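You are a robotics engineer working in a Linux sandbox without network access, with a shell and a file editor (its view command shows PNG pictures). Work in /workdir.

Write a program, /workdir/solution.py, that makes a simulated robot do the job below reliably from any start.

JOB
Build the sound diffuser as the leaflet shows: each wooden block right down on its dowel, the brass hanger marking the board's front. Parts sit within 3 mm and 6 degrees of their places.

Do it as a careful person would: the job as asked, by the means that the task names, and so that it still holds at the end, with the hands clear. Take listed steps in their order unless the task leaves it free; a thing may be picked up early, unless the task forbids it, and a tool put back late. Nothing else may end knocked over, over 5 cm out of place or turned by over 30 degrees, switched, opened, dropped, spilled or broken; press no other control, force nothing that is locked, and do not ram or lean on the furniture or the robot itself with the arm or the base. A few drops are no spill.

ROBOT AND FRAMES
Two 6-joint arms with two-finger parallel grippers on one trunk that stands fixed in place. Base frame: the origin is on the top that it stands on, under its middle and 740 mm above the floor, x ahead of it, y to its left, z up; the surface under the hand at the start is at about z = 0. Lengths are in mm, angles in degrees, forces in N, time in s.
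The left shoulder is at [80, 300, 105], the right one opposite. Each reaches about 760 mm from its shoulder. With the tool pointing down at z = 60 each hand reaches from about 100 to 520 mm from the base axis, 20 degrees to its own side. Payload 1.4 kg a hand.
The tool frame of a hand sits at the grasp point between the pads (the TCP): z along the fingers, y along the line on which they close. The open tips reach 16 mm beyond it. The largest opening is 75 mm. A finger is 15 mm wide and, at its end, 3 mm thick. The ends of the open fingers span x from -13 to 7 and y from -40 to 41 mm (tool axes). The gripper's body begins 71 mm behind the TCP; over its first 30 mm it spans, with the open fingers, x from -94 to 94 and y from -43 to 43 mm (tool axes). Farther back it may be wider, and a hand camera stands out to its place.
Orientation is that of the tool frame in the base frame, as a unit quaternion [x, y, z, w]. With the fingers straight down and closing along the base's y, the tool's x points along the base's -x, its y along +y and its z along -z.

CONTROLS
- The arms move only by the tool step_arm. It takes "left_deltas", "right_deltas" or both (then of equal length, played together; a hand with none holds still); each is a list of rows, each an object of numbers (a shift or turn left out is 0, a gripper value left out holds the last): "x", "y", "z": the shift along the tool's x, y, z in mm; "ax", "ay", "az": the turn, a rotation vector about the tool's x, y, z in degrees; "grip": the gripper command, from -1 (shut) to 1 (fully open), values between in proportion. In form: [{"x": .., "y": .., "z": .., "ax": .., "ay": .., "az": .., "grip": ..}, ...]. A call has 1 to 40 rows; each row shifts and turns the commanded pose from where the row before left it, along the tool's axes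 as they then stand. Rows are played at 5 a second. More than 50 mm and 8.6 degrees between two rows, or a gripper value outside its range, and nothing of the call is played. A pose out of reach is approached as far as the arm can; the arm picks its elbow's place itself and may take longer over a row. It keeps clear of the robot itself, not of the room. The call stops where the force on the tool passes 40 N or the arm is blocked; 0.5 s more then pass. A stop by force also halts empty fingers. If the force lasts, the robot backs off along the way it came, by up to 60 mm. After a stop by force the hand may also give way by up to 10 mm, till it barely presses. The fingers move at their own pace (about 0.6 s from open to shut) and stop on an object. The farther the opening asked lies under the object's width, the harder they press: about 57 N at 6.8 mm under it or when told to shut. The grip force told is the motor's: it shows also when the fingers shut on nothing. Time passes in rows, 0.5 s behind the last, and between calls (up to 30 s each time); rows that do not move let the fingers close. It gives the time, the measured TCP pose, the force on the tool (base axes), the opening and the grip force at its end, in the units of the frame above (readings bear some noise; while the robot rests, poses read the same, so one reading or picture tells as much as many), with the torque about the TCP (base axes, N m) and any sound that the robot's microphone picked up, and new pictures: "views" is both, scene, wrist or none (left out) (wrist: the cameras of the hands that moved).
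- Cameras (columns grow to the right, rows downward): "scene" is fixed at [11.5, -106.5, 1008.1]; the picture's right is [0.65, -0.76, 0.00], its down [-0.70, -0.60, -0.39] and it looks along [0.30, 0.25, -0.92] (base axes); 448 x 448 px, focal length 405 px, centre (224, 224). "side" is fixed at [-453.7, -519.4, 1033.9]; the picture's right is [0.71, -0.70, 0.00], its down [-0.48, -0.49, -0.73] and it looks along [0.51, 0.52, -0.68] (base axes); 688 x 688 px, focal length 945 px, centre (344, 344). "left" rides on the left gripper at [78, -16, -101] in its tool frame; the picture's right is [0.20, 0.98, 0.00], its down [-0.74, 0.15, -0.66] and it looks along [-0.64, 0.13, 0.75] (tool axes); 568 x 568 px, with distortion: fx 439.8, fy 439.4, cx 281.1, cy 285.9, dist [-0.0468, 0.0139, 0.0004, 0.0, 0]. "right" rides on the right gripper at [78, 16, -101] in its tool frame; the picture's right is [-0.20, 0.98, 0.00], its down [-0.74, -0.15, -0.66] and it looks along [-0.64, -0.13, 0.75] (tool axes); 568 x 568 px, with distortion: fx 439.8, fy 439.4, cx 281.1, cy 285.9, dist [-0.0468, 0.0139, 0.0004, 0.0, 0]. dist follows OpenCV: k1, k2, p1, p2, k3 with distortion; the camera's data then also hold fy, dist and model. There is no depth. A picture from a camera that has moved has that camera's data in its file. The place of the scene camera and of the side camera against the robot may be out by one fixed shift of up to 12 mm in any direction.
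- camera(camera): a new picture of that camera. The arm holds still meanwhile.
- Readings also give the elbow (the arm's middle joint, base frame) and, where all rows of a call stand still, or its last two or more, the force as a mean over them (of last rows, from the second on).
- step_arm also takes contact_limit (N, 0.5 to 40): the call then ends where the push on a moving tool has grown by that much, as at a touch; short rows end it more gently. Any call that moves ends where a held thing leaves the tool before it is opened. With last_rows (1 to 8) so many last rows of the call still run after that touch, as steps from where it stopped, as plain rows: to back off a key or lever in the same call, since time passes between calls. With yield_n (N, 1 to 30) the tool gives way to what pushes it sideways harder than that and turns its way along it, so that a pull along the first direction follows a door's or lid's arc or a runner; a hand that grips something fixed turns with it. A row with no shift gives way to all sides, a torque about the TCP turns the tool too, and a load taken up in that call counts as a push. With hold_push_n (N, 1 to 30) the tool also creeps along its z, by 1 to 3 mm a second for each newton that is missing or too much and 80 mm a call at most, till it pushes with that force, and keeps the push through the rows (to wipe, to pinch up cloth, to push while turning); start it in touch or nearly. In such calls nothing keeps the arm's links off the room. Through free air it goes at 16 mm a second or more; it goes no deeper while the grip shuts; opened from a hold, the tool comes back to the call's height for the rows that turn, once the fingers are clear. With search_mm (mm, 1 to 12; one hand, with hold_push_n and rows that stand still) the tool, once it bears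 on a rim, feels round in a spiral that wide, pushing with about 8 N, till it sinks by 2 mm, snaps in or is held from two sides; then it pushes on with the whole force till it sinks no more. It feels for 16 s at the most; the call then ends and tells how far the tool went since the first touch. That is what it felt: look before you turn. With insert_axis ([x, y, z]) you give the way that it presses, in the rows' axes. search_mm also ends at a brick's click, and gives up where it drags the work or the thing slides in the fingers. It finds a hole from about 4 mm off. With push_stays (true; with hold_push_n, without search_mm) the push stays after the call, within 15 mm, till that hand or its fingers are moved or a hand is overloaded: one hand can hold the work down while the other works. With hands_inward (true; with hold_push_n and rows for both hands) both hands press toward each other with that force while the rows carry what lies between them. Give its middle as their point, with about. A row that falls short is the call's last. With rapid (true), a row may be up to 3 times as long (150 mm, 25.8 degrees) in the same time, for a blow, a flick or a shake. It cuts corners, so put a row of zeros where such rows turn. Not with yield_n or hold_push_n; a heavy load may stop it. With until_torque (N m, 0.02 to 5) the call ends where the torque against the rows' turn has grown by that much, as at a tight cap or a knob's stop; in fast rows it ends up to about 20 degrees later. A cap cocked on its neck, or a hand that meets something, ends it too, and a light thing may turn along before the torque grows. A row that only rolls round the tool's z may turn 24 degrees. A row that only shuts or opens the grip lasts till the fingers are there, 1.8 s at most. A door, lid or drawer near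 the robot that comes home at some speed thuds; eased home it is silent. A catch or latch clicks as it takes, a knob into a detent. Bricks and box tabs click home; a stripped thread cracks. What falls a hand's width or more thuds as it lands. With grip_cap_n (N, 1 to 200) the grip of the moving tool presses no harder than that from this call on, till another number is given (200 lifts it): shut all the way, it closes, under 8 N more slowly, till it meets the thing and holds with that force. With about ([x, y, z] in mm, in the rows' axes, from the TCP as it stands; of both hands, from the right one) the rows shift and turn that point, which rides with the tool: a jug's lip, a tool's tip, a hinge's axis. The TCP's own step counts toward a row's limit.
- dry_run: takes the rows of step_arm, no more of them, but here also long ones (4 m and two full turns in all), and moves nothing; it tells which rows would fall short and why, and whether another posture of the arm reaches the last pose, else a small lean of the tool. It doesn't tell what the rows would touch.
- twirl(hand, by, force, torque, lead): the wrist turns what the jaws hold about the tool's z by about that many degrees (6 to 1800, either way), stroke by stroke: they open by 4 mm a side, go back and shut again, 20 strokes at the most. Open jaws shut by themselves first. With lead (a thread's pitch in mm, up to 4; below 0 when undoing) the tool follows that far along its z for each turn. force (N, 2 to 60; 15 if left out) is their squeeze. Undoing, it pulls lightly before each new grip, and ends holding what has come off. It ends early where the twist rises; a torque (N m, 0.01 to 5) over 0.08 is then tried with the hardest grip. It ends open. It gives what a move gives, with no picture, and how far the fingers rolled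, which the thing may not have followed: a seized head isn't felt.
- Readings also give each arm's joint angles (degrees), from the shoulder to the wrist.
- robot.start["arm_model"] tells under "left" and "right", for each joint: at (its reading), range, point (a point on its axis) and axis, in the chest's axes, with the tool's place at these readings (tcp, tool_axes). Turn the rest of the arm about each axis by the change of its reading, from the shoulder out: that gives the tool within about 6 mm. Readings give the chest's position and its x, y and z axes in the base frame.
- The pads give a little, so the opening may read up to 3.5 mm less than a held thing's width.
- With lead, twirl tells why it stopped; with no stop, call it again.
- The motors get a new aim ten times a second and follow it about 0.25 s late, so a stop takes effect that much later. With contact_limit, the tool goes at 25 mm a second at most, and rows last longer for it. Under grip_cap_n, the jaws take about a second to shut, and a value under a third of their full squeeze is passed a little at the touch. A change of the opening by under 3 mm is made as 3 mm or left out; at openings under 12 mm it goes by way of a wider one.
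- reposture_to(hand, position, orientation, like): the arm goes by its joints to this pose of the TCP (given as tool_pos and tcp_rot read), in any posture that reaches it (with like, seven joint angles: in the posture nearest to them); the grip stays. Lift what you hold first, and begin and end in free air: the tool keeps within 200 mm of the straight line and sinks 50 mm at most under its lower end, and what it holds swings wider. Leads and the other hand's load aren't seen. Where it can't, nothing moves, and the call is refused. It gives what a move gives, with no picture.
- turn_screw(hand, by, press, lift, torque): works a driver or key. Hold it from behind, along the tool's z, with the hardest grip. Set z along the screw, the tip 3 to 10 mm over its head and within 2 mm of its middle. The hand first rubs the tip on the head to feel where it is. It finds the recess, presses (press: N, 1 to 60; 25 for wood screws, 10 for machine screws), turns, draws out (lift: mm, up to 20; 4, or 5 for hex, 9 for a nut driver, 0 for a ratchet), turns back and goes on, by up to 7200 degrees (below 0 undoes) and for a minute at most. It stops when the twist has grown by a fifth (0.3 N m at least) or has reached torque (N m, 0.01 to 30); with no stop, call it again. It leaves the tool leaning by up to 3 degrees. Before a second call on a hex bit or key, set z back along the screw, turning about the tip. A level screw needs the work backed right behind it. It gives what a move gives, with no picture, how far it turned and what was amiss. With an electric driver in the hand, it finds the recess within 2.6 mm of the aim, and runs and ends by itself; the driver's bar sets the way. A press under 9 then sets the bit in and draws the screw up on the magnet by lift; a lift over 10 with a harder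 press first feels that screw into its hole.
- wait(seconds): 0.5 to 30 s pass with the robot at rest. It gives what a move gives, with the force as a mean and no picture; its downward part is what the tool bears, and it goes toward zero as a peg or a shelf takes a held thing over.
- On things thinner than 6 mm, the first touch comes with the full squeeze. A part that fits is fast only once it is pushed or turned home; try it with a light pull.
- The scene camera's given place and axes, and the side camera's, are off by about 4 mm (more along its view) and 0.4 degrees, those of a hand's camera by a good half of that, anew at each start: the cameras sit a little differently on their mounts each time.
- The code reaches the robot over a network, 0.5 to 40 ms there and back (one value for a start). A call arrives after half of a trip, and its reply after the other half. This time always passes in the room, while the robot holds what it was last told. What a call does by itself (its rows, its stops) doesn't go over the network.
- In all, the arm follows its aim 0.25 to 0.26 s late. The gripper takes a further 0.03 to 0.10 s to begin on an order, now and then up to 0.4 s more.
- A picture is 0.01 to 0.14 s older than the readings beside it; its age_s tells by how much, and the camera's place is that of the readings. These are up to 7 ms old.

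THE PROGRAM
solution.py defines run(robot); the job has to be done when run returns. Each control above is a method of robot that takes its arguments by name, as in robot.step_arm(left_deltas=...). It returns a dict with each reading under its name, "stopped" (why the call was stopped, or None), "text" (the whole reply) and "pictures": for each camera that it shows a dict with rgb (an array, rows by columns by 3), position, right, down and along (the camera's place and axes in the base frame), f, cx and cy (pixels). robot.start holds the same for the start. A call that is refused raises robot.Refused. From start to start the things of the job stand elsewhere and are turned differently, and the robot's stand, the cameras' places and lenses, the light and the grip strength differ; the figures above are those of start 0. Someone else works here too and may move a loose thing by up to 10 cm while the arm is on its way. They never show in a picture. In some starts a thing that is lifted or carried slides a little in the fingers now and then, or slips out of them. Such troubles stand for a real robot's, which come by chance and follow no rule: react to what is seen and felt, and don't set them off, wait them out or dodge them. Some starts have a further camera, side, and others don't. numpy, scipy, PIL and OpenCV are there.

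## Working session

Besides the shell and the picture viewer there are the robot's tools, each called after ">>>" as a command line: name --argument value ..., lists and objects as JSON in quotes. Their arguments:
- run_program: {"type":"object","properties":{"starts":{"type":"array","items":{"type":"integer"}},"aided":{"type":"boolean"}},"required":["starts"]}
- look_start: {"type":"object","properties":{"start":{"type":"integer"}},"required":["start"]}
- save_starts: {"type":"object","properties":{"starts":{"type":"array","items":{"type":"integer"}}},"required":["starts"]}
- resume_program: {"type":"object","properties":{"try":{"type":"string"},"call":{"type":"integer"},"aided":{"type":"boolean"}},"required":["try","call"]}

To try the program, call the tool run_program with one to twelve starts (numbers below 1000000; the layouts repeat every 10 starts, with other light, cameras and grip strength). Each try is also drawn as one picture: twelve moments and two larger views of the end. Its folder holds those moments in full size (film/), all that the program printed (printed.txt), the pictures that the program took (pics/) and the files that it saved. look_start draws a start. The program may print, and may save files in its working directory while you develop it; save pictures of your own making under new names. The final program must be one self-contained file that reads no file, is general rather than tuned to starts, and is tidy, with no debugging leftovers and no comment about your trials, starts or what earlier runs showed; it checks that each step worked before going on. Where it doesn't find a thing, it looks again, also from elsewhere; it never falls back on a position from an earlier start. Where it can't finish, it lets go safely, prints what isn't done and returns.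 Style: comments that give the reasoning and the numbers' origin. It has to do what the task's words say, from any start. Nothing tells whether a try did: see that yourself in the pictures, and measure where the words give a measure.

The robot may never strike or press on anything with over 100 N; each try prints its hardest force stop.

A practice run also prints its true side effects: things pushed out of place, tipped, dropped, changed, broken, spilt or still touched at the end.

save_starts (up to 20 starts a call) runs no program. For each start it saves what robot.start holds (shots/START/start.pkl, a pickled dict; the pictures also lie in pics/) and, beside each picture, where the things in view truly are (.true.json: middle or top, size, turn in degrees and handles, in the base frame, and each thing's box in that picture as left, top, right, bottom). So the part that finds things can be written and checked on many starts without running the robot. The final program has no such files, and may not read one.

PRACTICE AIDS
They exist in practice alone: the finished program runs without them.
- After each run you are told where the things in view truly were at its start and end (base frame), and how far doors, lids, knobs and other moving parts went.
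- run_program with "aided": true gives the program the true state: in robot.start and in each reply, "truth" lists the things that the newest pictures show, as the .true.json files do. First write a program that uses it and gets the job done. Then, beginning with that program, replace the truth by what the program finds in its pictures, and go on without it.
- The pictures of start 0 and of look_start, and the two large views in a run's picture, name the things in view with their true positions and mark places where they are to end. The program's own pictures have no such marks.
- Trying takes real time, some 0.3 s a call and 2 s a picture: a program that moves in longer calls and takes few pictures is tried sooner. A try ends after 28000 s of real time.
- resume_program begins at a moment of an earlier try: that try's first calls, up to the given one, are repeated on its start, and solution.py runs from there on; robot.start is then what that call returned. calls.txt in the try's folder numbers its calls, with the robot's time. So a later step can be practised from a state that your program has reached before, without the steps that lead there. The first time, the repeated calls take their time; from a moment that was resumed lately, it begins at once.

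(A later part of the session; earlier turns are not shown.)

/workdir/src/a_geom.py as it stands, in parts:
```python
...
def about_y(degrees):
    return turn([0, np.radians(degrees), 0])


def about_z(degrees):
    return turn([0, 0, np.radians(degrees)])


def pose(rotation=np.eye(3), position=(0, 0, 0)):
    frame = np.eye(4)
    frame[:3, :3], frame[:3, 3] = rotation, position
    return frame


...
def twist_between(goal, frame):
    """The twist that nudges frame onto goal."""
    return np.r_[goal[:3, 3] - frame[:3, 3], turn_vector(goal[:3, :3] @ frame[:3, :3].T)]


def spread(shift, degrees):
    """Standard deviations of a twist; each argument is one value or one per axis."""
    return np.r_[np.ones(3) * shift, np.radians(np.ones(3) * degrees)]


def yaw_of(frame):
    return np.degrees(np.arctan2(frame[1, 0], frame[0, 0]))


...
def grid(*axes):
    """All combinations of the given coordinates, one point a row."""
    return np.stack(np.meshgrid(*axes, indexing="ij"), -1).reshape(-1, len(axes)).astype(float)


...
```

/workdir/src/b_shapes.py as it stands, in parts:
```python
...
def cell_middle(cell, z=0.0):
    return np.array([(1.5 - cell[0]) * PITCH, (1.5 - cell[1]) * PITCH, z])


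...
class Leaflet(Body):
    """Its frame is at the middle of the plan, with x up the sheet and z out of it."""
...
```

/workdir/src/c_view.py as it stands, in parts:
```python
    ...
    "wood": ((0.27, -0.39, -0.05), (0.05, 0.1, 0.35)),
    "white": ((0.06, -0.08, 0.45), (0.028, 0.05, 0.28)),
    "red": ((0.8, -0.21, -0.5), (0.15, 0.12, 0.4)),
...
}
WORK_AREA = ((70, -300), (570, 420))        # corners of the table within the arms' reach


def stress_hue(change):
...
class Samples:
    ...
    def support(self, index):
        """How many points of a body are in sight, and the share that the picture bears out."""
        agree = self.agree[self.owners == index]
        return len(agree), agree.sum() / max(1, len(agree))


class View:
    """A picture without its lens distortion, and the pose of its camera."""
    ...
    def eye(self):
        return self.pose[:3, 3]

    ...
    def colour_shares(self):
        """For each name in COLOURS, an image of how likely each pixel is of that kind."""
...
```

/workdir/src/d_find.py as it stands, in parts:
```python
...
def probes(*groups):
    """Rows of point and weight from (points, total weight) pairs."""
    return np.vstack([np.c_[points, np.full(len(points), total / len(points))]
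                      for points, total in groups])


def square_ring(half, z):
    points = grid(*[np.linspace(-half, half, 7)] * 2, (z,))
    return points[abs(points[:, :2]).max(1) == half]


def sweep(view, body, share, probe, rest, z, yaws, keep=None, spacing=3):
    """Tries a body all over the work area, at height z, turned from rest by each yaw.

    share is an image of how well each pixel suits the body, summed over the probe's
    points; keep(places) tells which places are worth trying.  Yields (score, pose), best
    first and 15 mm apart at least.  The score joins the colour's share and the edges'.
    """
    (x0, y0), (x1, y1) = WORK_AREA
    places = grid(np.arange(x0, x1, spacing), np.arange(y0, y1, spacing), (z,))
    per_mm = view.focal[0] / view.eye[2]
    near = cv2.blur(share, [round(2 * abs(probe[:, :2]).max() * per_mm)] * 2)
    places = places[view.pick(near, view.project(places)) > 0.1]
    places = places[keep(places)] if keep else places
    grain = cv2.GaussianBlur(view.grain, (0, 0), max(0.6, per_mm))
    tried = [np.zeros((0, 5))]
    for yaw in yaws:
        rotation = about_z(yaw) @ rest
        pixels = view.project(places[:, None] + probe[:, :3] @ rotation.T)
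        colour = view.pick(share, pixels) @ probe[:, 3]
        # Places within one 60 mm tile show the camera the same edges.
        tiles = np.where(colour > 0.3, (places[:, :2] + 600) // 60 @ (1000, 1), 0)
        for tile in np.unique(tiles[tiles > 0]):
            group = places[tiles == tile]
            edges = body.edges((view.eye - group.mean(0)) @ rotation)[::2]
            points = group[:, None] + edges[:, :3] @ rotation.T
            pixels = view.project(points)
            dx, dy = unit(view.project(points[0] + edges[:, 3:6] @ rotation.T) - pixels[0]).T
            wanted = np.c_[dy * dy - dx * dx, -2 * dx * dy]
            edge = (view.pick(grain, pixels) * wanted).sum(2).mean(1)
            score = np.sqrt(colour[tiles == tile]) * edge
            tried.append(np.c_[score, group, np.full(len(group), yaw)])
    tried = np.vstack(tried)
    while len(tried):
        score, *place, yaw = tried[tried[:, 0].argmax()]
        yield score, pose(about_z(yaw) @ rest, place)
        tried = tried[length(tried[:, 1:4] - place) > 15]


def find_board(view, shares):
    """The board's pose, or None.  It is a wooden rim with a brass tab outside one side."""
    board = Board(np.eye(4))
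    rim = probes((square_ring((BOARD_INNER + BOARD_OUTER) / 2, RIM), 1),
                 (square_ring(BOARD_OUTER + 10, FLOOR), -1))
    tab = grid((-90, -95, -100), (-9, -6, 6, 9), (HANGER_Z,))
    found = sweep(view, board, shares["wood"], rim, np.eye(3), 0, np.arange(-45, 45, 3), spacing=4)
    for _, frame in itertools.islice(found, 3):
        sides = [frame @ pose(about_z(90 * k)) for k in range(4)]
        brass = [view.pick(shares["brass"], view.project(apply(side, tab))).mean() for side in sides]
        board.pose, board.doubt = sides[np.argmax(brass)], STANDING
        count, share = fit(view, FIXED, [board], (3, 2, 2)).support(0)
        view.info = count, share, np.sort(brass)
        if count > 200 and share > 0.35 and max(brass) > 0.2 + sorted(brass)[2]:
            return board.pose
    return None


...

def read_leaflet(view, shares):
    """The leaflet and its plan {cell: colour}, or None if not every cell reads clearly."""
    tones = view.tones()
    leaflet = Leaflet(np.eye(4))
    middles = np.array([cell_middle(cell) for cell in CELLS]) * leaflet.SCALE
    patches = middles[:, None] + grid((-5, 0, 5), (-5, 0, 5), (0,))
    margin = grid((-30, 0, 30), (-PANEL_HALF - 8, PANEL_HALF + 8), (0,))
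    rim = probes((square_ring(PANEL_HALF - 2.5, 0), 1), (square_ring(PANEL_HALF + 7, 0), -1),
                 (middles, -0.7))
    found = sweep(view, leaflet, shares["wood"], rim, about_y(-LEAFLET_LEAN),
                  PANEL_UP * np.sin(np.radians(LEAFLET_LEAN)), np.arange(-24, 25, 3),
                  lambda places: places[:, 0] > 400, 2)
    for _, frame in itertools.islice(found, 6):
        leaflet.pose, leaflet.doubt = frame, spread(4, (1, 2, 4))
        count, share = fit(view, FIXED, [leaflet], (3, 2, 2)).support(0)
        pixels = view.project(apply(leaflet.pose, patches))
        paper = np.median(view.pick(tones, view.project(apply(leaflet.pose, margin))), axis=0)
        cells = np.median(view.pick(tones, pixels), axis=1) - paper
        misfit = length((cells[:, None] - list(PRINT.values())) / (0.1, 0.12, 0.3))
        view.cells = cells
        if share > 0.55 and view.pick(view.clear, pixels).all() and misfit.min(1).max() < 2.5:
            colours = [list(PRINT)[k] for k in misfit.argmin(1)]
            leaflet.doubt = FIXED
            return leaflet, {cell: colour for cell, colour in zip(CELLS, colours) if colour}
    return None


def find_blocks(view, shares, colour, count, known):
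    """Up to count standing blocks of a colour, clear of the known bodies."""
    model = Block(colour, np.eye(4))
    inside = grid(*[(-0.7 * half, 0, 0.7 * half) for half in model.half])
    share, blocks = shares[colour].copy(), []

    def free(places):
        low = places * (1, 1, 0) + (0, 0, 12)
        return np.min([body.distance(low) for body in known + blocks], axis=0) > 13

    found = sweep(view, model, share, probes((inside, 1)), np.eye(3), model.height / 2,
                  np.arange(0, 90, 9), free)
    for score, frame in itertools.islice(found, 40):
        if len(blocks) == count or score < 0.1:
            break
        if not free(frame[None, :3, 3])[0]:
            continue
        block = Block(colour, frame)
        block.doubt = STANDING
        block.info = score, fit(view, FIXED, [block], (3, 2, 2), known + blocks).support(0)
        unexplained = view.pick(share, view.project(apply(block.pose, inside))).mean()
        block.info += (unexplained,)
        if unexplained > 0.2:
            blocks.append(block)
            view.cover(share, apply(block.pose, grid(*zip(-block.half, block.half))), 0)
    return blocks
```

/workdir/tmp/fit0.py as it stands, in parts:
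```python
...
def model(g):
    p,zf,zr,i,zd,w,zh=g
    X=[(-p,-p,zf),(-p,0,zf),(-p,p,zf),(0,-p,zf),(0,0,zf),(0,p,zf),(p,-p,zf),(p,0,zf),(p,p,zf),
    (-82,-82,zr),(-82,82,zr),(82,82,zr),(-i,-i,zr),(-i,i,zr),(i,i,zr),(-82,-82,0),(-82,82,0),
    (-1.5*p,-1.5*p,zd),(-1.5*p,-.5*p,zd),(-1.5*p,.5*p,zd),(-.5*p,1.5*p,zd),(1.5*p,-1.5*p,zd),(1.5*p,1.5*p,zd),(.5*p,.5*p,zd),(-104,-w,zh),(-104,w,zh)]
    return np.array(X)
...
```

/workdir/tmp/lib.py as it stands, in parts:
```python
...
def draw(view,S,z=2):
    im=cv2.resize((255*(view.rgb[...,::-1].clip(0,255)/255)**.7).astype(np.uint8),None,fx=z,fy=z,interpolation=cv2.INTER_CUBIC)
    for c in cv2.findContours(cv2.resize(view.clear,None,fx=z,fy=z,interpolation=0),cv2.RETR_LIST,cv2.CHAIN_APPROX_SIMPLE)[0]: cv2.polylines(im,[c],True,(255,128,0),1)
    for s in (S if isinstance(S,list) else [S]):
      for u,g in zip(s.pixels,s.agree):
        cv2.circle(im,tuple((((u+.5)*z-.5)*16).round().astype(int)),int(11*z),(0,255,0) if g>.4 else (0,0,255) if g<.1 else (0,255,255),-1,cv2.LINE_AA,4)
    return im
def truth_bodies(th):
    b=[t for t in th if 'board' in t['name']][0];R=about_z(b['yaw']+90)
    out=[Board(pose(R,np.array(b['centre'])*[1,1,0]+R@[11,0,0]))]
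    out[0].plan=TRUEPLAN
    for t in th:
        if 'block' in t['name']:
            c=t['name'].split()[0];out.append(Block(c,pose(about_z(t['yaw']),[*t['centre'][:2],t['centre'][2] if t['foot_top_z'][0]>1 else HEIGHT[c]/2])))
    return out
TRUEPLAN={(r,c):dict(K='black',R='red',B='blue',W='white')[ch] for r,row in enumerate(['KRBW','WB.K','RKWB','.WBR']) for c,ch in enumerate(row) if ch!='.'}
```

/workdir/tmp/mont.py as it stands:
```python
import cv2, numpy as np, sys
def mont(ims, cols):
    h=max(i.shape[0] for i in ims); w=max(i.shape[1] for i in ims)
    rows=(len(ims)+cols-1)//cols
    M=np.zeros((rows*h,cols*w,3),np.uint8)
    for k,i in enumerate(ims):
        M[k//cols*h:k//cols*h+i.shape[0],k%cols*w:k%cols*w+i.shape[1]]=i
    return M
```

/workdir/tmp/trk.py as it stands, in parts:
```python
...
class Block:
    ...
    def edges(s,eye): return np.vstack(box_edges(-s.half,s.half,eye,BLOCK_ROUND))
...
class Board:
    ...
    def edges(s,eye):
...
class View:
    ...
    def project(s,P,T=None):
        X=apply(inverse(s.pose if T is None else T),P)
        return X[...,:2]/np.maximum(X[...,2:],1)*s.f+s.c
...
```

```bash
cd /workdir; python3 - <<'E'
s=open('src/c_view.py').read()
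s=s.replace('''    "white": ((0.06''','''    "brass": ((0.32, -0.95, -0.1), (0.05, 0.2, 0.3)),
    "white": ((0.06''')
open('src/c_view.py','w').write(s)
E
cd tmp; cat > t10.py <<'E'
from lib import *
cam=sys.argv[1];cells=[]
for i in range(int(sys.argv[2]),int(sys.argv[3])):
    st=pickle.load(open(f'/workdir/shots/{i}/start.pkl','rb'));v=View(st['pictures'][cam]);t=time.time()
    B=truth_bodies(json.load(open(f'/workdir/shots/{i}/pics/000_scene.true.json'))['things'])
    sh=v.colour_shares();v.info=None;v.cells=None
    b=find_board(v,sh);t1=time.time();info=v.info;lf=read_leaflet(v,sh);t2=time.time()
    if lf and lf[1]==TRUEPLAN: cells.append(v.cells)
    e=twist_between(b,B[0].pose) if b is not None else np.full(6,np.nan)
    print(i,e[:2].round(0),round(np.degrees(e[5]),1),info and (info[0],round(info[1],2),info[2][2:]),'plan',lf and (lf[1]==TRUEPLAN,lf[0].pose[:3,3].round(0)),'%.1f %.1f'%(t1-t,t2-t1))
cells=np.array(cells)
for c in PRINT:
    a=cells[:,[TRUEPLAN.get(k)==c for k in CELLS]].reshape(-1,3);print(c,a.mean(0),a.std(0),a.min(0),a.max(0))
E
export OMP_NUM_THREADS=1 OPENBLAS_NUM_THREADS=1; python3 t10.py scene 0 30 > o1 & python3 t10.py scene 30 60 > o2; wait; cat o1 o2 | sed 's/np.float64//g; s/array//g'
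```

```text
0 [ 3. -7.] -0.1 (628, (0.69), ([0.01, 0.76], dtype=float32)) plan None 1.4 0.6
1 [-0.  3.] -0.5 (628, (0.75), ([0.01, 0.96], dtype=float32)) plan (True, ([530.,  -8.,  66.])) 1.5 1.1
2 [-9.  8.] 0.3 (628, (0.71), ([0.01, 0.78], dtype=float32)) plan (True, ([532.,   4.,  64.])) 1.5 1.1
3 [-4. -2.] -0.3 (628, (0.73), ([0.01, 0.74], dtype=float32)) plan (True, ([549.,   4.,  66.])) 1.4 0.5
4 [-6. -1.] -0.1 (628, (0.76), ([0.01, 0.75], dtype=float32)) plan (True, ([ 545., -142.,   65.])) 1.4 0.9
5 [-13.  -3.] -0.2 (584, (0.66), ([0.  , 0.99], dtype=float32)) plan (True, ([553., -38.,  66.])) 1.4 0.8
6 [-1.  5.] -0.7 (584, (0.76), ([0.04, 0.58], dtype=float32)) plan (True, ([516., -88.,  66.])) 1.3 0.4
7 [10. -6.] 0.3 (628, (0.72), ([0.01, 0.89], dtype=float32)) plan (True, ([568., -31.,  66.])) 1.3 1.2
8 [11.  9.] 0.3 (584, (0.75), ([0.  , 0.49], dtype=float32)) plan (False, ([ 561., -118.,   66.])) 1.1 0.3
9 [-1.  7.] 0.0 (628, (0.76), ([0.  , 0.99], dtype=float32)) plan (True, ([542.,  49.,  65.])) 1.3 1.0
10 [-5.  5.] -0.1 (628, (0.69), ([0.01, 0.81], dtype=float32)) plan None 1.2 0.6
11 [-7.  4.] -0.3 (628, (0.76), ([0.01, 0.99], dtype=float32)) plan (True, ([523.,  -7.,  66.])) 1.4 0.9
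12 [ 5. -5.] 0.5 (628, (0.65), ([0.01, 0.99], dtype=float32)) plan (True, ([548., -11.,  67.])) 1.2 1.3
13 [ 5. 17.] -0.0 (628, (0.76), ([0.  , 0.98], dtype=float32)) plan (True, ([558.,  24.,  67.])) 1.4 0.5
14 [ 3. -7.] -0.5 (628, (0.77), ([0.01, 0.79], dtype=float32)) plan (True, ([ 554., -151.,   65.])) 1.3 0.9
15 [ 3. 13.] 0.4 (628, (0.65), ([0.01, 0.93], dtype=float32)) plan (True, ([570., -21.,  68.])) 1.3 0.9
16 [-4. -2.] -0.8 (584, (0.73), ([0.  , 0.58], dtype=float32)) plan (True, ([511., -95.,  65.])) 1.4 0.4
17 [10.  6.] 0.9 (628, (0.71), ([0.  , 0.84], dtype=float32)) plan (True, ([568., -17.,  66.])) 1.2 1.0
18 [-1. 16.] -0.1 (584, (0.77), ([0.  , 0.72], dtype=float32)) plan (True, ([ 564., -115.,   66.])) 1.3 0.3
19 [2. 8.] 0.3 (628, (0.78), ([0.  , 0.83], dtype=float32)) plan (True, ([546.,  50.,  66.])) 1.3 0.9
20 [0. 5.] 0.1 (628, (0.77), ([0. , 0.6], dtype=float32)) plan (True, ([539.,  -9.,  66.])) 1.3 0.9
21 [-6. 11.] -0.1 (628, (0.67), ([0.01, 0.69], dtype=float32)) plan None 1.3 1.0
22 [-1. 14.] 0.2 (628, (0.75), ([0.01, 0.68], dtype=float32)) plan (True, ([540.,   9.,  66.])) 1.3 1.2
23 [-0. -0.] -0.9 (628, (0.61), ([0.01, 0.58], dtype=float32)) plan None 1.1 0.3
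24 [-0. 11.] -0.3 (584, (0.74), ([0.  , 0.99], dtype=float32)) plan (True, ([ 550., -132.,   65.])) 1.3 0.9
25 [ 4. 10.] -0.1 (584, (0.68), ([0.  , 0.91], dtype=float32)) plan (True, ([570., -25.,  67.])) 1.3 0.8
26 [4. 4.] -0.4 (628, (0.74), ([0.  , 0.99], dtype=float32)) plan (True, ([520., -89.,  65.])) 1.4 0.4
27 [ 6. -0.] 0.7 (628, (0.71), ([0.  , 0.99], dtype=float32)) plan (True, ([564., -23.,  65.])) 1.2 1.2
28 [-6.  9.] 0.5 (628, (0.65), ([0.  , 0.97], dtype=float32)) plan (True, ([ 564., -121.,   66.])) 1.5 0.4
29 [-5. 16.] -0.3 (628, (0.75), ([0.  , 0.92], dtype=float32)) plan (True, ([539.,  56.,  66.])) 1.5 1.0
white [ 0.05 -0.08 -0.35] [0.01 0.01 0.06] [ 0.02 -0.12 -0.48] [ 0.06 -0.03 -0.23]
red [ 0.76 -0.17 -1.37] [0.03 0.04 0.04] [ 0.68 -0.26 -1.45] [ 0.81 -0.09 -1.25]
blue [-0.33  0.39 -1.03] [0.02 0.02 0.05] [-0.4   0.33 -1.18] [-0.28  0.45 -0.92]
black [ 0.06 -0.08 -1.51] [0.02 0.04 0.06] [ 0.03 -0.19 -1.65] [ 0.11  0.02 -1.39]
None [ 0.22 -0.39 -0.85] [0.01 0.04 0.07] [ 0.19 -0.51 -0.99] [ 0.27 -0.33 -0.74]
30 [-6. -0.] 0.1 (628, (0.75), ([0.  , 0.84], dtype=float32)) plan (True, ([534., -14.,  66.])) 1.3 0.6
31 [-1. -2.] 0.1 (628, (0.79), ([0.01, 0.98], dtype=float32)) plan (True, ([530., -11.,  67.])) 1.4 1.2
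32 [14.  2.] 0.5 (628, (0.68), ([0.01, 0.92], dtype=float32)) plan (True, ([557.,  -3.,  66.])) 1.2 1.1
33 [13.  5.] -0.2 (628, (0.72), ([0.  , 0.81], dtype=float32)) plan (True, ([567.,  11.,  66.])) 1.2 0.5
34 [3. 5.] -0.1 (628, (0.7), ([0.  , 0.53], dtype=float32)) plan (True, ([ 556., -139.,   65.])) 1.5 0.9
35 [-7.  0.] -0.0 (584, (0.76), ([0.02, 0.87], dtype=float32)) plan (True, ([557., -34.,  65.])) 1.3 0.9
36 [ 3. -3.] -0.2 (584, (0.68), ([0.02, 0.59], dtype=float32)) plan (True, ([521., -96.,  66.])) 1.4 0.3
37 [ 0. -5.] 0.3 (628, (0.66), ([0.  , 0.87], dtype=float32)) plan None 1.2 0.9
38 [-6.  5.] 0.2 (628, (0.64), ([0.  , 0.64], dtype=float32)) plan (True, ([ 562., -127.,   66.])) 1.3 0.3
39 [7. 2.] -0.2 (628, (0.73), ([0.  , 0.79], dtype=float32)) plan (True, ([552.,  42.,  67.])) 1.1 0.9
40 [10.  7.] -0.3 (628, (0.73), ([0.  , 0.97], dtype=float32)) plan None 1.3 0.8
41 [9. 3.] -0.2 (628, (0.64), ([0.01, 0.99], dtype=float32)) plan (True, ([541.,  -8.,  66.])) 1.3 1.0
42 [4. 6.] 0.5 (584, (0.68), ([0.01, 0.7 ], dtype=float32)) plan None 1.4 1.1
43 [12. -4.] -0.9 (628, (0.79), ([0.  , 0.99], dtype=float32)) plan (True, ([563.,   0.,  65.])) 1.2 0.5
44 [ -2. -10.] -0.1 (584, (0.7), ([0.  , 0.99], dtype=float32)) plan (True, ([ 551., -155.,   66.])) 1.3 0.8
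45 [-7. -0.] 0.2 (584, (0.78), ([0.  , 0.99], dtype=float32)) plan (True, ([558., -33.,  66.])) 1.4 0.9
46 [-9.  8.] -0.4 (584, (0.78), ([0.  , 0.95], dtype=float32)) plan (True, ([506., -84.,  65.])) 1.4 0.5
47 [3. 8.] 0.3 (628, (0.79), ([0.  , 0.99], dtype=float32)) plan (True, ([560., -16.,  67.])) 1.2 1.0
48 [1. 5.] 0.7 (628, (0.73), ([0.01, 0.99], dtype=float32)) plan (True, ([ 568., -122.,   65.])) 1.2 0.3
49 [-13.   4.] -0.1 (628, (0.75), ([0.  , 0.91], dtype=float32)) plan (True, ([530.,  44.,  66.])) 1.3 0.8
50 [-6. 10.] 0.1 (628, (0.69), ([0.  , 0.73], dtype=float32)) plan (True, ([532.,  -4.,  65.])) 1.2 0.6
51 [10. -1.] -0.2 (628, (0.74), ([0.  , 0.98], dtype=float32)) plan (True, ([540., -11.,  66.])) 1.3 1.1
52 [ 6. 11.] 0.3 (628, (0.66), ([0.01, 0.8 ], dtype=float32)) plan (True, ([548.,   6.,  66.])) 1.3 1.1
53 [ 3. -5.] -0.4 (628, (0.75), ([0.01, 0.9 ], dtype=float32)) plan (True, ([556.,   1.,  66.])) 1.4 0.5
54 [ 3. 13.] -0.4 (628, (0.7), ([0.  , 0.73], dtype=float32)) plan (True, ([ 554., -134.,   67.])) 1.3 1.1
55 [1. 8.] 0.3 (628, (0.69), ([0.01, 0.87], dtype=float32)) plan (True, ([566., -26.,  67.])) 1.6 1.0
56 [ 0. -8.] -0.7 (584, (0.77), ([0.  , 0.88], dtype=float32)) plan (True, ([ 516., -101.,   66.])) 1.3 0.4
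57 [2. 5.] 0.4 (628, (0.7), ([0.  , 0.79], dtype=float32)) plan (True, ([559., -19.,  65.])) 1.2 1.3
58 [-3.  2.] -0.0 (584, (0.8), ([0.  , 0.96], dtype=float32)) plan (True, ([ 562., -127.,   66.])) 1.3 0.3
59 [-3. -2.] -0.1 (628, (0.65), ([0.  , 0.71], dtype=float32)) plan (True, ([541.,  39.,  66.])) 1.3 1.0
white [ 0.05 -0.07 -0.35] [0.01 0.02 0.06] [ 0.03 -0.11 -0.51] [ 0.07 -0.03 -0.26]
red [ 0.75 -0.16 -1.36] [0.02 0.04 0.04] [ 0.71 -0.25 -1.46] [ 0.81 -0.07 -1.28]
blue [-0.33  0.38 -1.03] [0.03 0.02 0.05] [-0.4   0.33 -1.16] [-0.26  0.42 -0.92]
black [ 0.07 -0.09 -1.5 ] [0.02 0.04 0.05] [ 0.02 -0.18 -1.62] [ 0.12  0.01 -1.39]
None [ 0.22 -0.39 -0.86] [0.01 0.04 0.07] [ 0.19 -0.46 -1.07] [ 0.25 -0.31 -0.73]
```

```bash
cd /workdir; python3 - <<'E'
s=open('src/d_find.py').read()
a=s.index('PRINT = ');b=s.index('def read_leaflet')
s=s[:a]+'''PRINT = {"white": (0.05, -0.07, -0.35), "red": (0.75, -0.16, -1.36), "blue": (-0.33, 0.38, -1.03),
         "black": (0.06, -0.08, -1.5), None: (0.22, -0.39, -0.85)}


'''+s[b:]
open('src/d_find.py','w').write(s)
E
cd tmp; cat > m4.py <<'E'
from lib import *
ims=[]
for i in (0,8,10,21,23,37,40,42):
    st=pickle.load(open(f'/workdir/shots/{i}/start.pkl','rb'));view=v=View(st['pictures']['scene']);shares=v.colour_shares()
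    leaflet=Leaflet(np.eye(4));middles = np.array([cell_middle(cell) for cell in CELLS]) * leaflet.SCALE
    rim = probes((square_ring(PANEL_HALF - 2.5, 0), 1), (square_ring(PANEL_HALF + 7, 0), -1),(middles, -0.7))
    found = sweep(view, leaflet, shares["wood"], rim, about_y(-LEAFLET_LEAN),PANEL_UP * np.sin(np.radians(LEAFLET_LEAN)), np.arange(-24, 25, 3),lambda places: places[:, 0] > 400, 2)
    F=list(itertools.islice(found,3));print(i,[(round(s,2),f[:2,3],round(yaw_of(f))) for s,f in F])
    lf=read_leaflet(v,shares);print(lf and lf[1]==TRUEPLAN)
    if F:
        leaflet.pose=F[0][1];leaflet.doubt=spread(4,(1,2,4));S=fit(v,FIXED,[leaflet],(3,2,2));print(S.support(0));c=v.project(leaflet.pose[:3,3]).astype(int)
    else: S=[];c=v.project(np.array([545,-10,66])).astype(int)
    ims.append(draw(v,[] if S==[] else S,4)[max(0,4*c[1]-170):4*c[1]+170,4*c[0]-170:4*c[0]+170])
    ims.append(cv2.resize(np.dstack([(shares['wood']*255).astype(np.uint8)]*3),None,fx=4,fy=4)[max(0,4*c[1]-170):4*c[1]+170,4*c[0]-170:4*c[0]+170])
cv2.imwrite('a.png',mont(ims,4))
E
rm -f a.png; python3 m4.py
```

```text
0 [(np.float64(0.49), array([542., -20.]), -3), (np.float64(0.07), array([552., 128.]), -21)]
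True
(202, np.float64(0.9435878903395402))
8 [(np.float64(0.3), array([ 560., -118.]), 3)]
False
(202, np.float64(0.6745173489693067))
10 [(np.float64(0.5), array([532., -10.]), -3), (np.float64(0.27), array([558.,  -8.]), -6), (np.float64(0.15), array([542., 144.]), -21)]
True
(202, np.float64(0.9463120266877513))
21 [(np.float64(0.49), array([524.,   0.]), -3)]
True
(202, np.float64(0.9456126326322777))
23 []
None
37 [(np.float64(0.53), array([556., -30.]), 0)]
True
(202, np.float64(0.9459290556996602))
40 [(np.float64(0.57), array([546.,  -8.]), -3), (np.float64(0.29), array([568.,  -8.]), -6), (np.float64(0.12), array([558., 144.]), -21)]
True
(202, np.float64(0.9427977208288038))
42 [(np.float64(0.53), array([544.,   2.]), 0), (np.float64(0.25), array([564.,   0.]), -3), (np.float64(0.1), array([550., 154.]), -18)]
True
(202, np.float64(0.9423571948731899))
```

View /workdir/tmp/a.png

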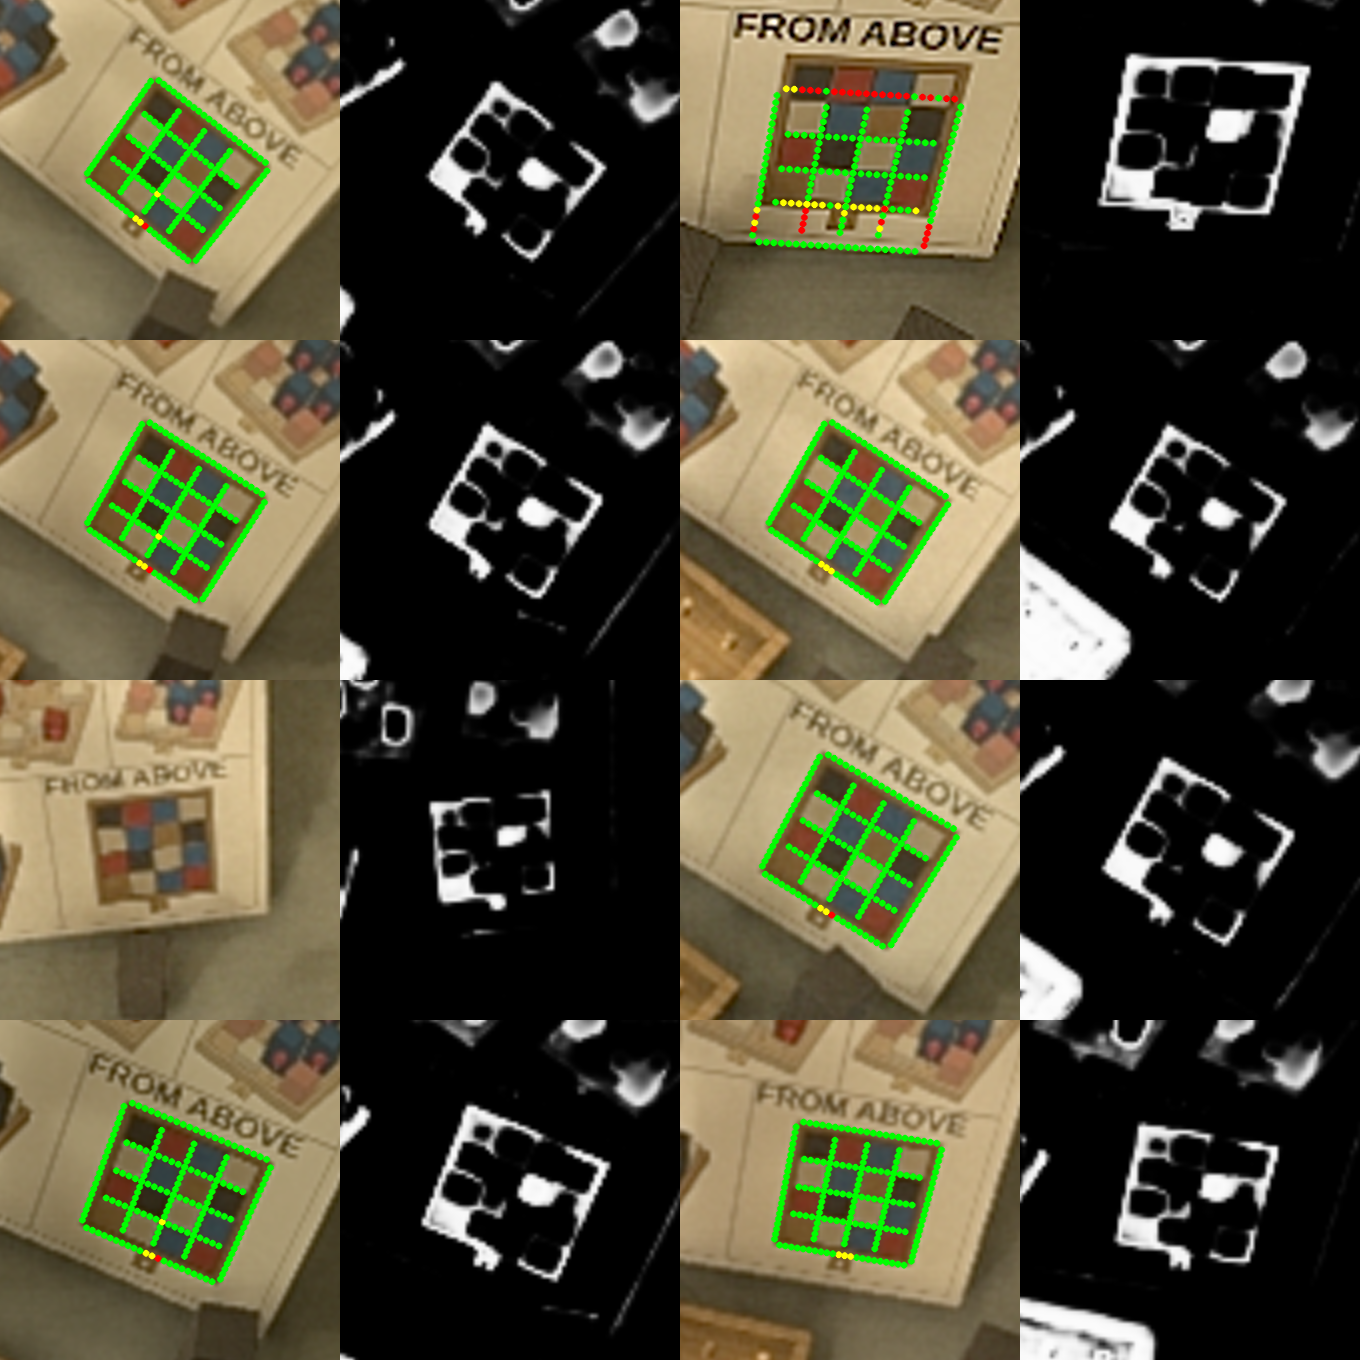

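```bash
cd /workdir; python3 - <<'E'
s=open('src/d_find.py').read()
s=s.replace('''def sweep(view, body, share, probe, rest, z, yaws, keep=None, spacing=3):
    """Tries a body all over the work area, at height z, turned from rest by each yaw.

    share is an image of how well each pixel suits the body, summed over the probe's
    points; keep(places) tells which places are worth trying.  Yields (score, pose), best
    first and 15 mm apart at least.  The score joins the colour's share and the edges'.
    """
    (x0, y0), (x1, y1) = WORK_AREA
    places = grid(np.arange(x0, x1, spacing), np.arange(y0, y1, spacing), (z,))
''','''def lattice(area, spacing, z):
    (x0, y0), (x1, y1) = area
    return grid(np.arange(x0, x1, spacing), np.arange(y0, y1, spacing), (z,))


def sweep(view, body, share, probe, places, rotations):
    """Tries a body at all these places, in each of these rotations.

    share is an image of how well each pixel suits the body; it is summed over the probe's
    points.  Yields (score, pose), best first and 15 mm apart at least.  The score joins
    the colour's share and that of the edges.
    """
''')
s=s.replace("    places = places[keep(places)] if keep else places\n","")
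s=s.replace('''    for yaw in yaws:
        rotation = about_z(yaw) @ rest
''','''    for index, rotation in enumerate(rotations):
''').replace("np.full(len(group), yaw)","np.full(len(group), index)")
s=s.replace('''        score, *place, yaw = tried[tried[:, 0].argmax()]
        yield score, pose(about_z(yaw) @ rest, place)''','''        score, *place, index = tried[tried[:, 0].argmax()]
        yield score, pose(rotations[int(index)], place)''')
s=s.replace('''sweep(view, board, shares["wood"], rim, np.eye(3), 0, np.arange(-45, 45, 3), spacing=4)''','''sweep(view, board, shares["wood"], rim, lattice(WORK_AREA, 4, 0),
                  [about_z(yaw) for yaw in range(-45, 45, 3)])''')
a=s.index('    rim = probes((square_ring(PANEL_HALF - 2.5');b=s.index('    for _, frame in itertools.islice(found, 6)')
s=s[:a]+'''    rim = probes((square_ring(PANEL_HALF - 2.5, 0), 1.3), (square_ring(PANEL_HALF + 7, 0), -1),
                 (middles, -0.5))
    found = sweep(view, leaflet, shares["wood"], rim,
                  lattice(LEAFLET_AREA, 2, PANEL_UP * np.sin(np.radians(LEAFLET_LEAN))),
                  [about_z(yaw) @ about_y(-LEAFLET_LEAN) for yaw in range(-24, 25, 3)])
'''+s[b:]
s=s.replace("share > 0.55 and view.pick","share > 0.75 and view.pick")
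s=s.replace('''    found = sweep(view, model, share, probes((inside, 1)), np.eye(3), model.height / 2,
                  np.arange(0, 90, 9), free)''','''    places = lattice(WORK_AREA, 3, model.height / 2)
    found = sweep(view, model, share, probes((inside, 1)), places[free(places)],
                  [about_z(yaw) for yaw in range(0, 90, 9)])''')
open('src/d_find.py','w').write(s)
s=open('src/c_view.py').read()
s=s.replace("within the arms' reach\n","within the arms' reach\nLEAFLET_AREA = ((420, -350), (700, 350))    # behind the parts\n")
open('src/c_view.py','w').write(s)
E
cd tmp; export OMP_NUM_THREADS=1 OPENBLAS_NUM_THREADS=1; python3 t10.py scene 0 60 > o1 & python3 t10.py side 0 60 > o2; wait; grep -v "(True" o1 o2 | sed 's/np.float64//g; s/array//g'; head -3 o1
```

```text
o1:white [ 0.05 -0.07 -0.36] [0.01 0.02 0.06] [ 0.02 -0.12 -0.51] [ 0.07 -0.02 -0.23]
o1:red [ 0.75 -0.17 -1.36] [0.03 0.04 0.04] [ 0.64 -0.3  -1.48] [ 0.81 -0.06 -1.25]
o1:blue [-0.32  0.38 -1.04] [0.04 0.02 0.05] [-0.4   0.29 -1.18] [-0.19  0.45 -0.92]
o1:black [ 0.07 -0.09 -1.5 ] [0.02 0.05 0.05] [ 0.02 -0.28 -1.65] [ 0.14  0.02 -1.39]
o1:None [ 0.22 -0.39 -0.86] [0.01 0.04 0.07] [ 0.19 -0.51 -1.07] [ 0.27 -0.28 -0.73]
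o2:0 [-2.  3.] 0.1 (628, (0.82), ([0.01, 0.98], dtype=float32)) plan (False, ([566.,  -1.,  65.])) 1.9 1.5
o2:2 [nan nan] nan (628, (0.38), ([0., 0.], dtype=float32)) plan None 1.5 1.9
o2:3 [ -5. -12.] -0.3 (628, (0.47), ([0.01, 0.77], dtype=float32)) plan None 1.1 0.9
o2:4 [nan nan] nan None plan None 1.0 1.4
o2:6 [nan nan] nan None plan None 0.3 0.5
o2:7 [nan nan] nan None plan None 0.6 1.5
o2:8 [-4.  3.] 0.0 (628, (0.47), ([0.07, 0.86], dtype=float32)) plan None 1.5 0.9
o2:9 [nan nan] nan (624, (0.34), ([0.  , 0.02], dtype=float32)) plan None 0.7 1.5
o2:10 [-5. 10.] 0.0 (628, (0.76), ([0.  , 0.92], dtype=float32)) plan None 1.9 1.7
o2:15 [14. -3.] 0.1 (628, (0.43), ([0.01, 0.81], dtype=float32)) plan None 0.9 0.7
o2:16 [ 6. 12.] -0.6 (628, (0.77), ([0.01, 0.99], dtype=float32)) plan None 1.9 1.0
o2:17 [ 7. -4.] 0.4 (628, (0.78), ([0.01, 0.99], dtype=float32)) plan (False, ([564., -27.,  65.])) 1.5 2.4
o2:21 [nan nan] nan None plan None 0.3 1.0
o2:22 [3. 8.] 0.5 (628, (0.76), ([0.21, 0.95], dtype=float32)) plan None 2.2 2.4
o2:28 [-2. -5.] 0.1 (628, (0.58), ([0.01, 0.98], dtype=float32)) plan None 1.3 0.8
o2:30 [5. 4.] 0.2 (628, (0.77), ([0.14, 0.86], dtype=float32)) plan None 1.8 0.9
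o2:33 [11.  8.] -0.5 (628, (0.74), ([0.18, 0.98], dtype=float32)) plan None 2.3 1.3
o2:35 [ -1. -12.] 0.2 (628, (0.48), ([0.01, 0.89], dtype=float32)) plan None 1.2 0.4
o2:36 [ 6. -0.] -0.3 (628, (0.77), ([0.01, 0.99], dtype=float32)) plan None 1.9 0.9
o2:37 [  7. -11.] 0.6 (628, (0.44), ([0.01, 0.58], dtype=float32)) plan None 0.6 0.6
o2:38 [-1.  6.] 0.3 (628, (0.82), ([0.01, 0.97], dtype=float32)) plan None 1.9 0.6
o2:40 [4. 6.] 0.1 (628, (0.78), ([0.01, 0.94], dtype=float32)) plan None 1.7 1.8
o2:41 [nan nan] nan None plan None 0.5 1.2
o2:43 [15. -3.] -0.7 (628, (0.54), ([0.04, 0.86], dtype=float32)) plan None 1.3 0.4
o2:44 [ 4. -8.] -0.7 (628, (0.47), ([0.01, 0.88], dtype=float32)) plan None 1.2 0.4
o2:45 [nan nan] nan None plan None 0.7 0.4
o2:47 [nan nan] nan None plan None 0.3 0.7
o2:48 [ 2. 11.] 0.4 (628, (0.63), ([0.01, 0.99], dtype=float32)) plan None 1.5 0.8
o2:50 [5. 7.] 0.1 (628, (0.75), ([0.01, 0.97], dtype=float32)) plan None 1.6 1.0
o2:53 [-2.  2.] -0.4 (628, (0.8), ([0.08, 0.99], dtype=float32)) plan None 1.8 0.6
o2:55 [nan nan] nan None plan None 0.5 0.8
o2:56 [ 8. -9.] -0.6 (628, (0.48), ([0.07, 0.97], dtype=float32)) plan None 1.3 0.1
o2:57 [  7. -24.] 0.5 (625, (0.48), ([0.02, 0.46], dtype=float32)) plan None 1.7 1.5
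o2:59 [-10. -12.] -1.8 (584, (0.48), ([0.01, 0.66], dtype=float32)) plan None 1.0 0.5
o2:white [ 0.05 -0.1  -0.36] [0.01 0.02 0.07] [ 0.04 -0.14 -0.52] [ 0.07 -0.06 -0.22]
o2:red [ 0.8  -0.17 -1.38] [0.02 0.03 0.05] [ 0.72 -0.25 -1.52] [ 0.86 -0.1  -1.29]
o2:blue [-0.38  0.41 -1.01] [0.03 0.02 0.06] [-0.43  0.36 -1.15] [-0.31  0.45 -0.9 ]
o2:black [ 0.04 -0.04 -1.48] [0.02 0.04 0.06] [ 0.02 -0.15 -1.64] [ 0.09  0.02 -1.37]
o2:None [ 0.22 -0.41 -0.85] [0.01 0.03 0.08] [ 0.2  -0.47 -1.09] [ 0.24 -0.33 -0.73]
0 [ 3. -7.] -0.1 (628, np.float64(0.69), array([0.01, 0.76], dtype=float32)) plan (True, array([543., -21.,  65.])) 1.5 1.5
1 [-0.  3.] -0.5 (628, np.float64(0.75), array([0.01, 0.96], dtype=float32)) plan (True, array([530.,  -8.,  66.])) 1.5 2.2
2 [-9.  8.] 0.3 (628, np.float64(0.71), array([0.01, 0.78], dtype=float32)) plan (True, array([532.,   4.,  64.])) 1.5 1.6
```

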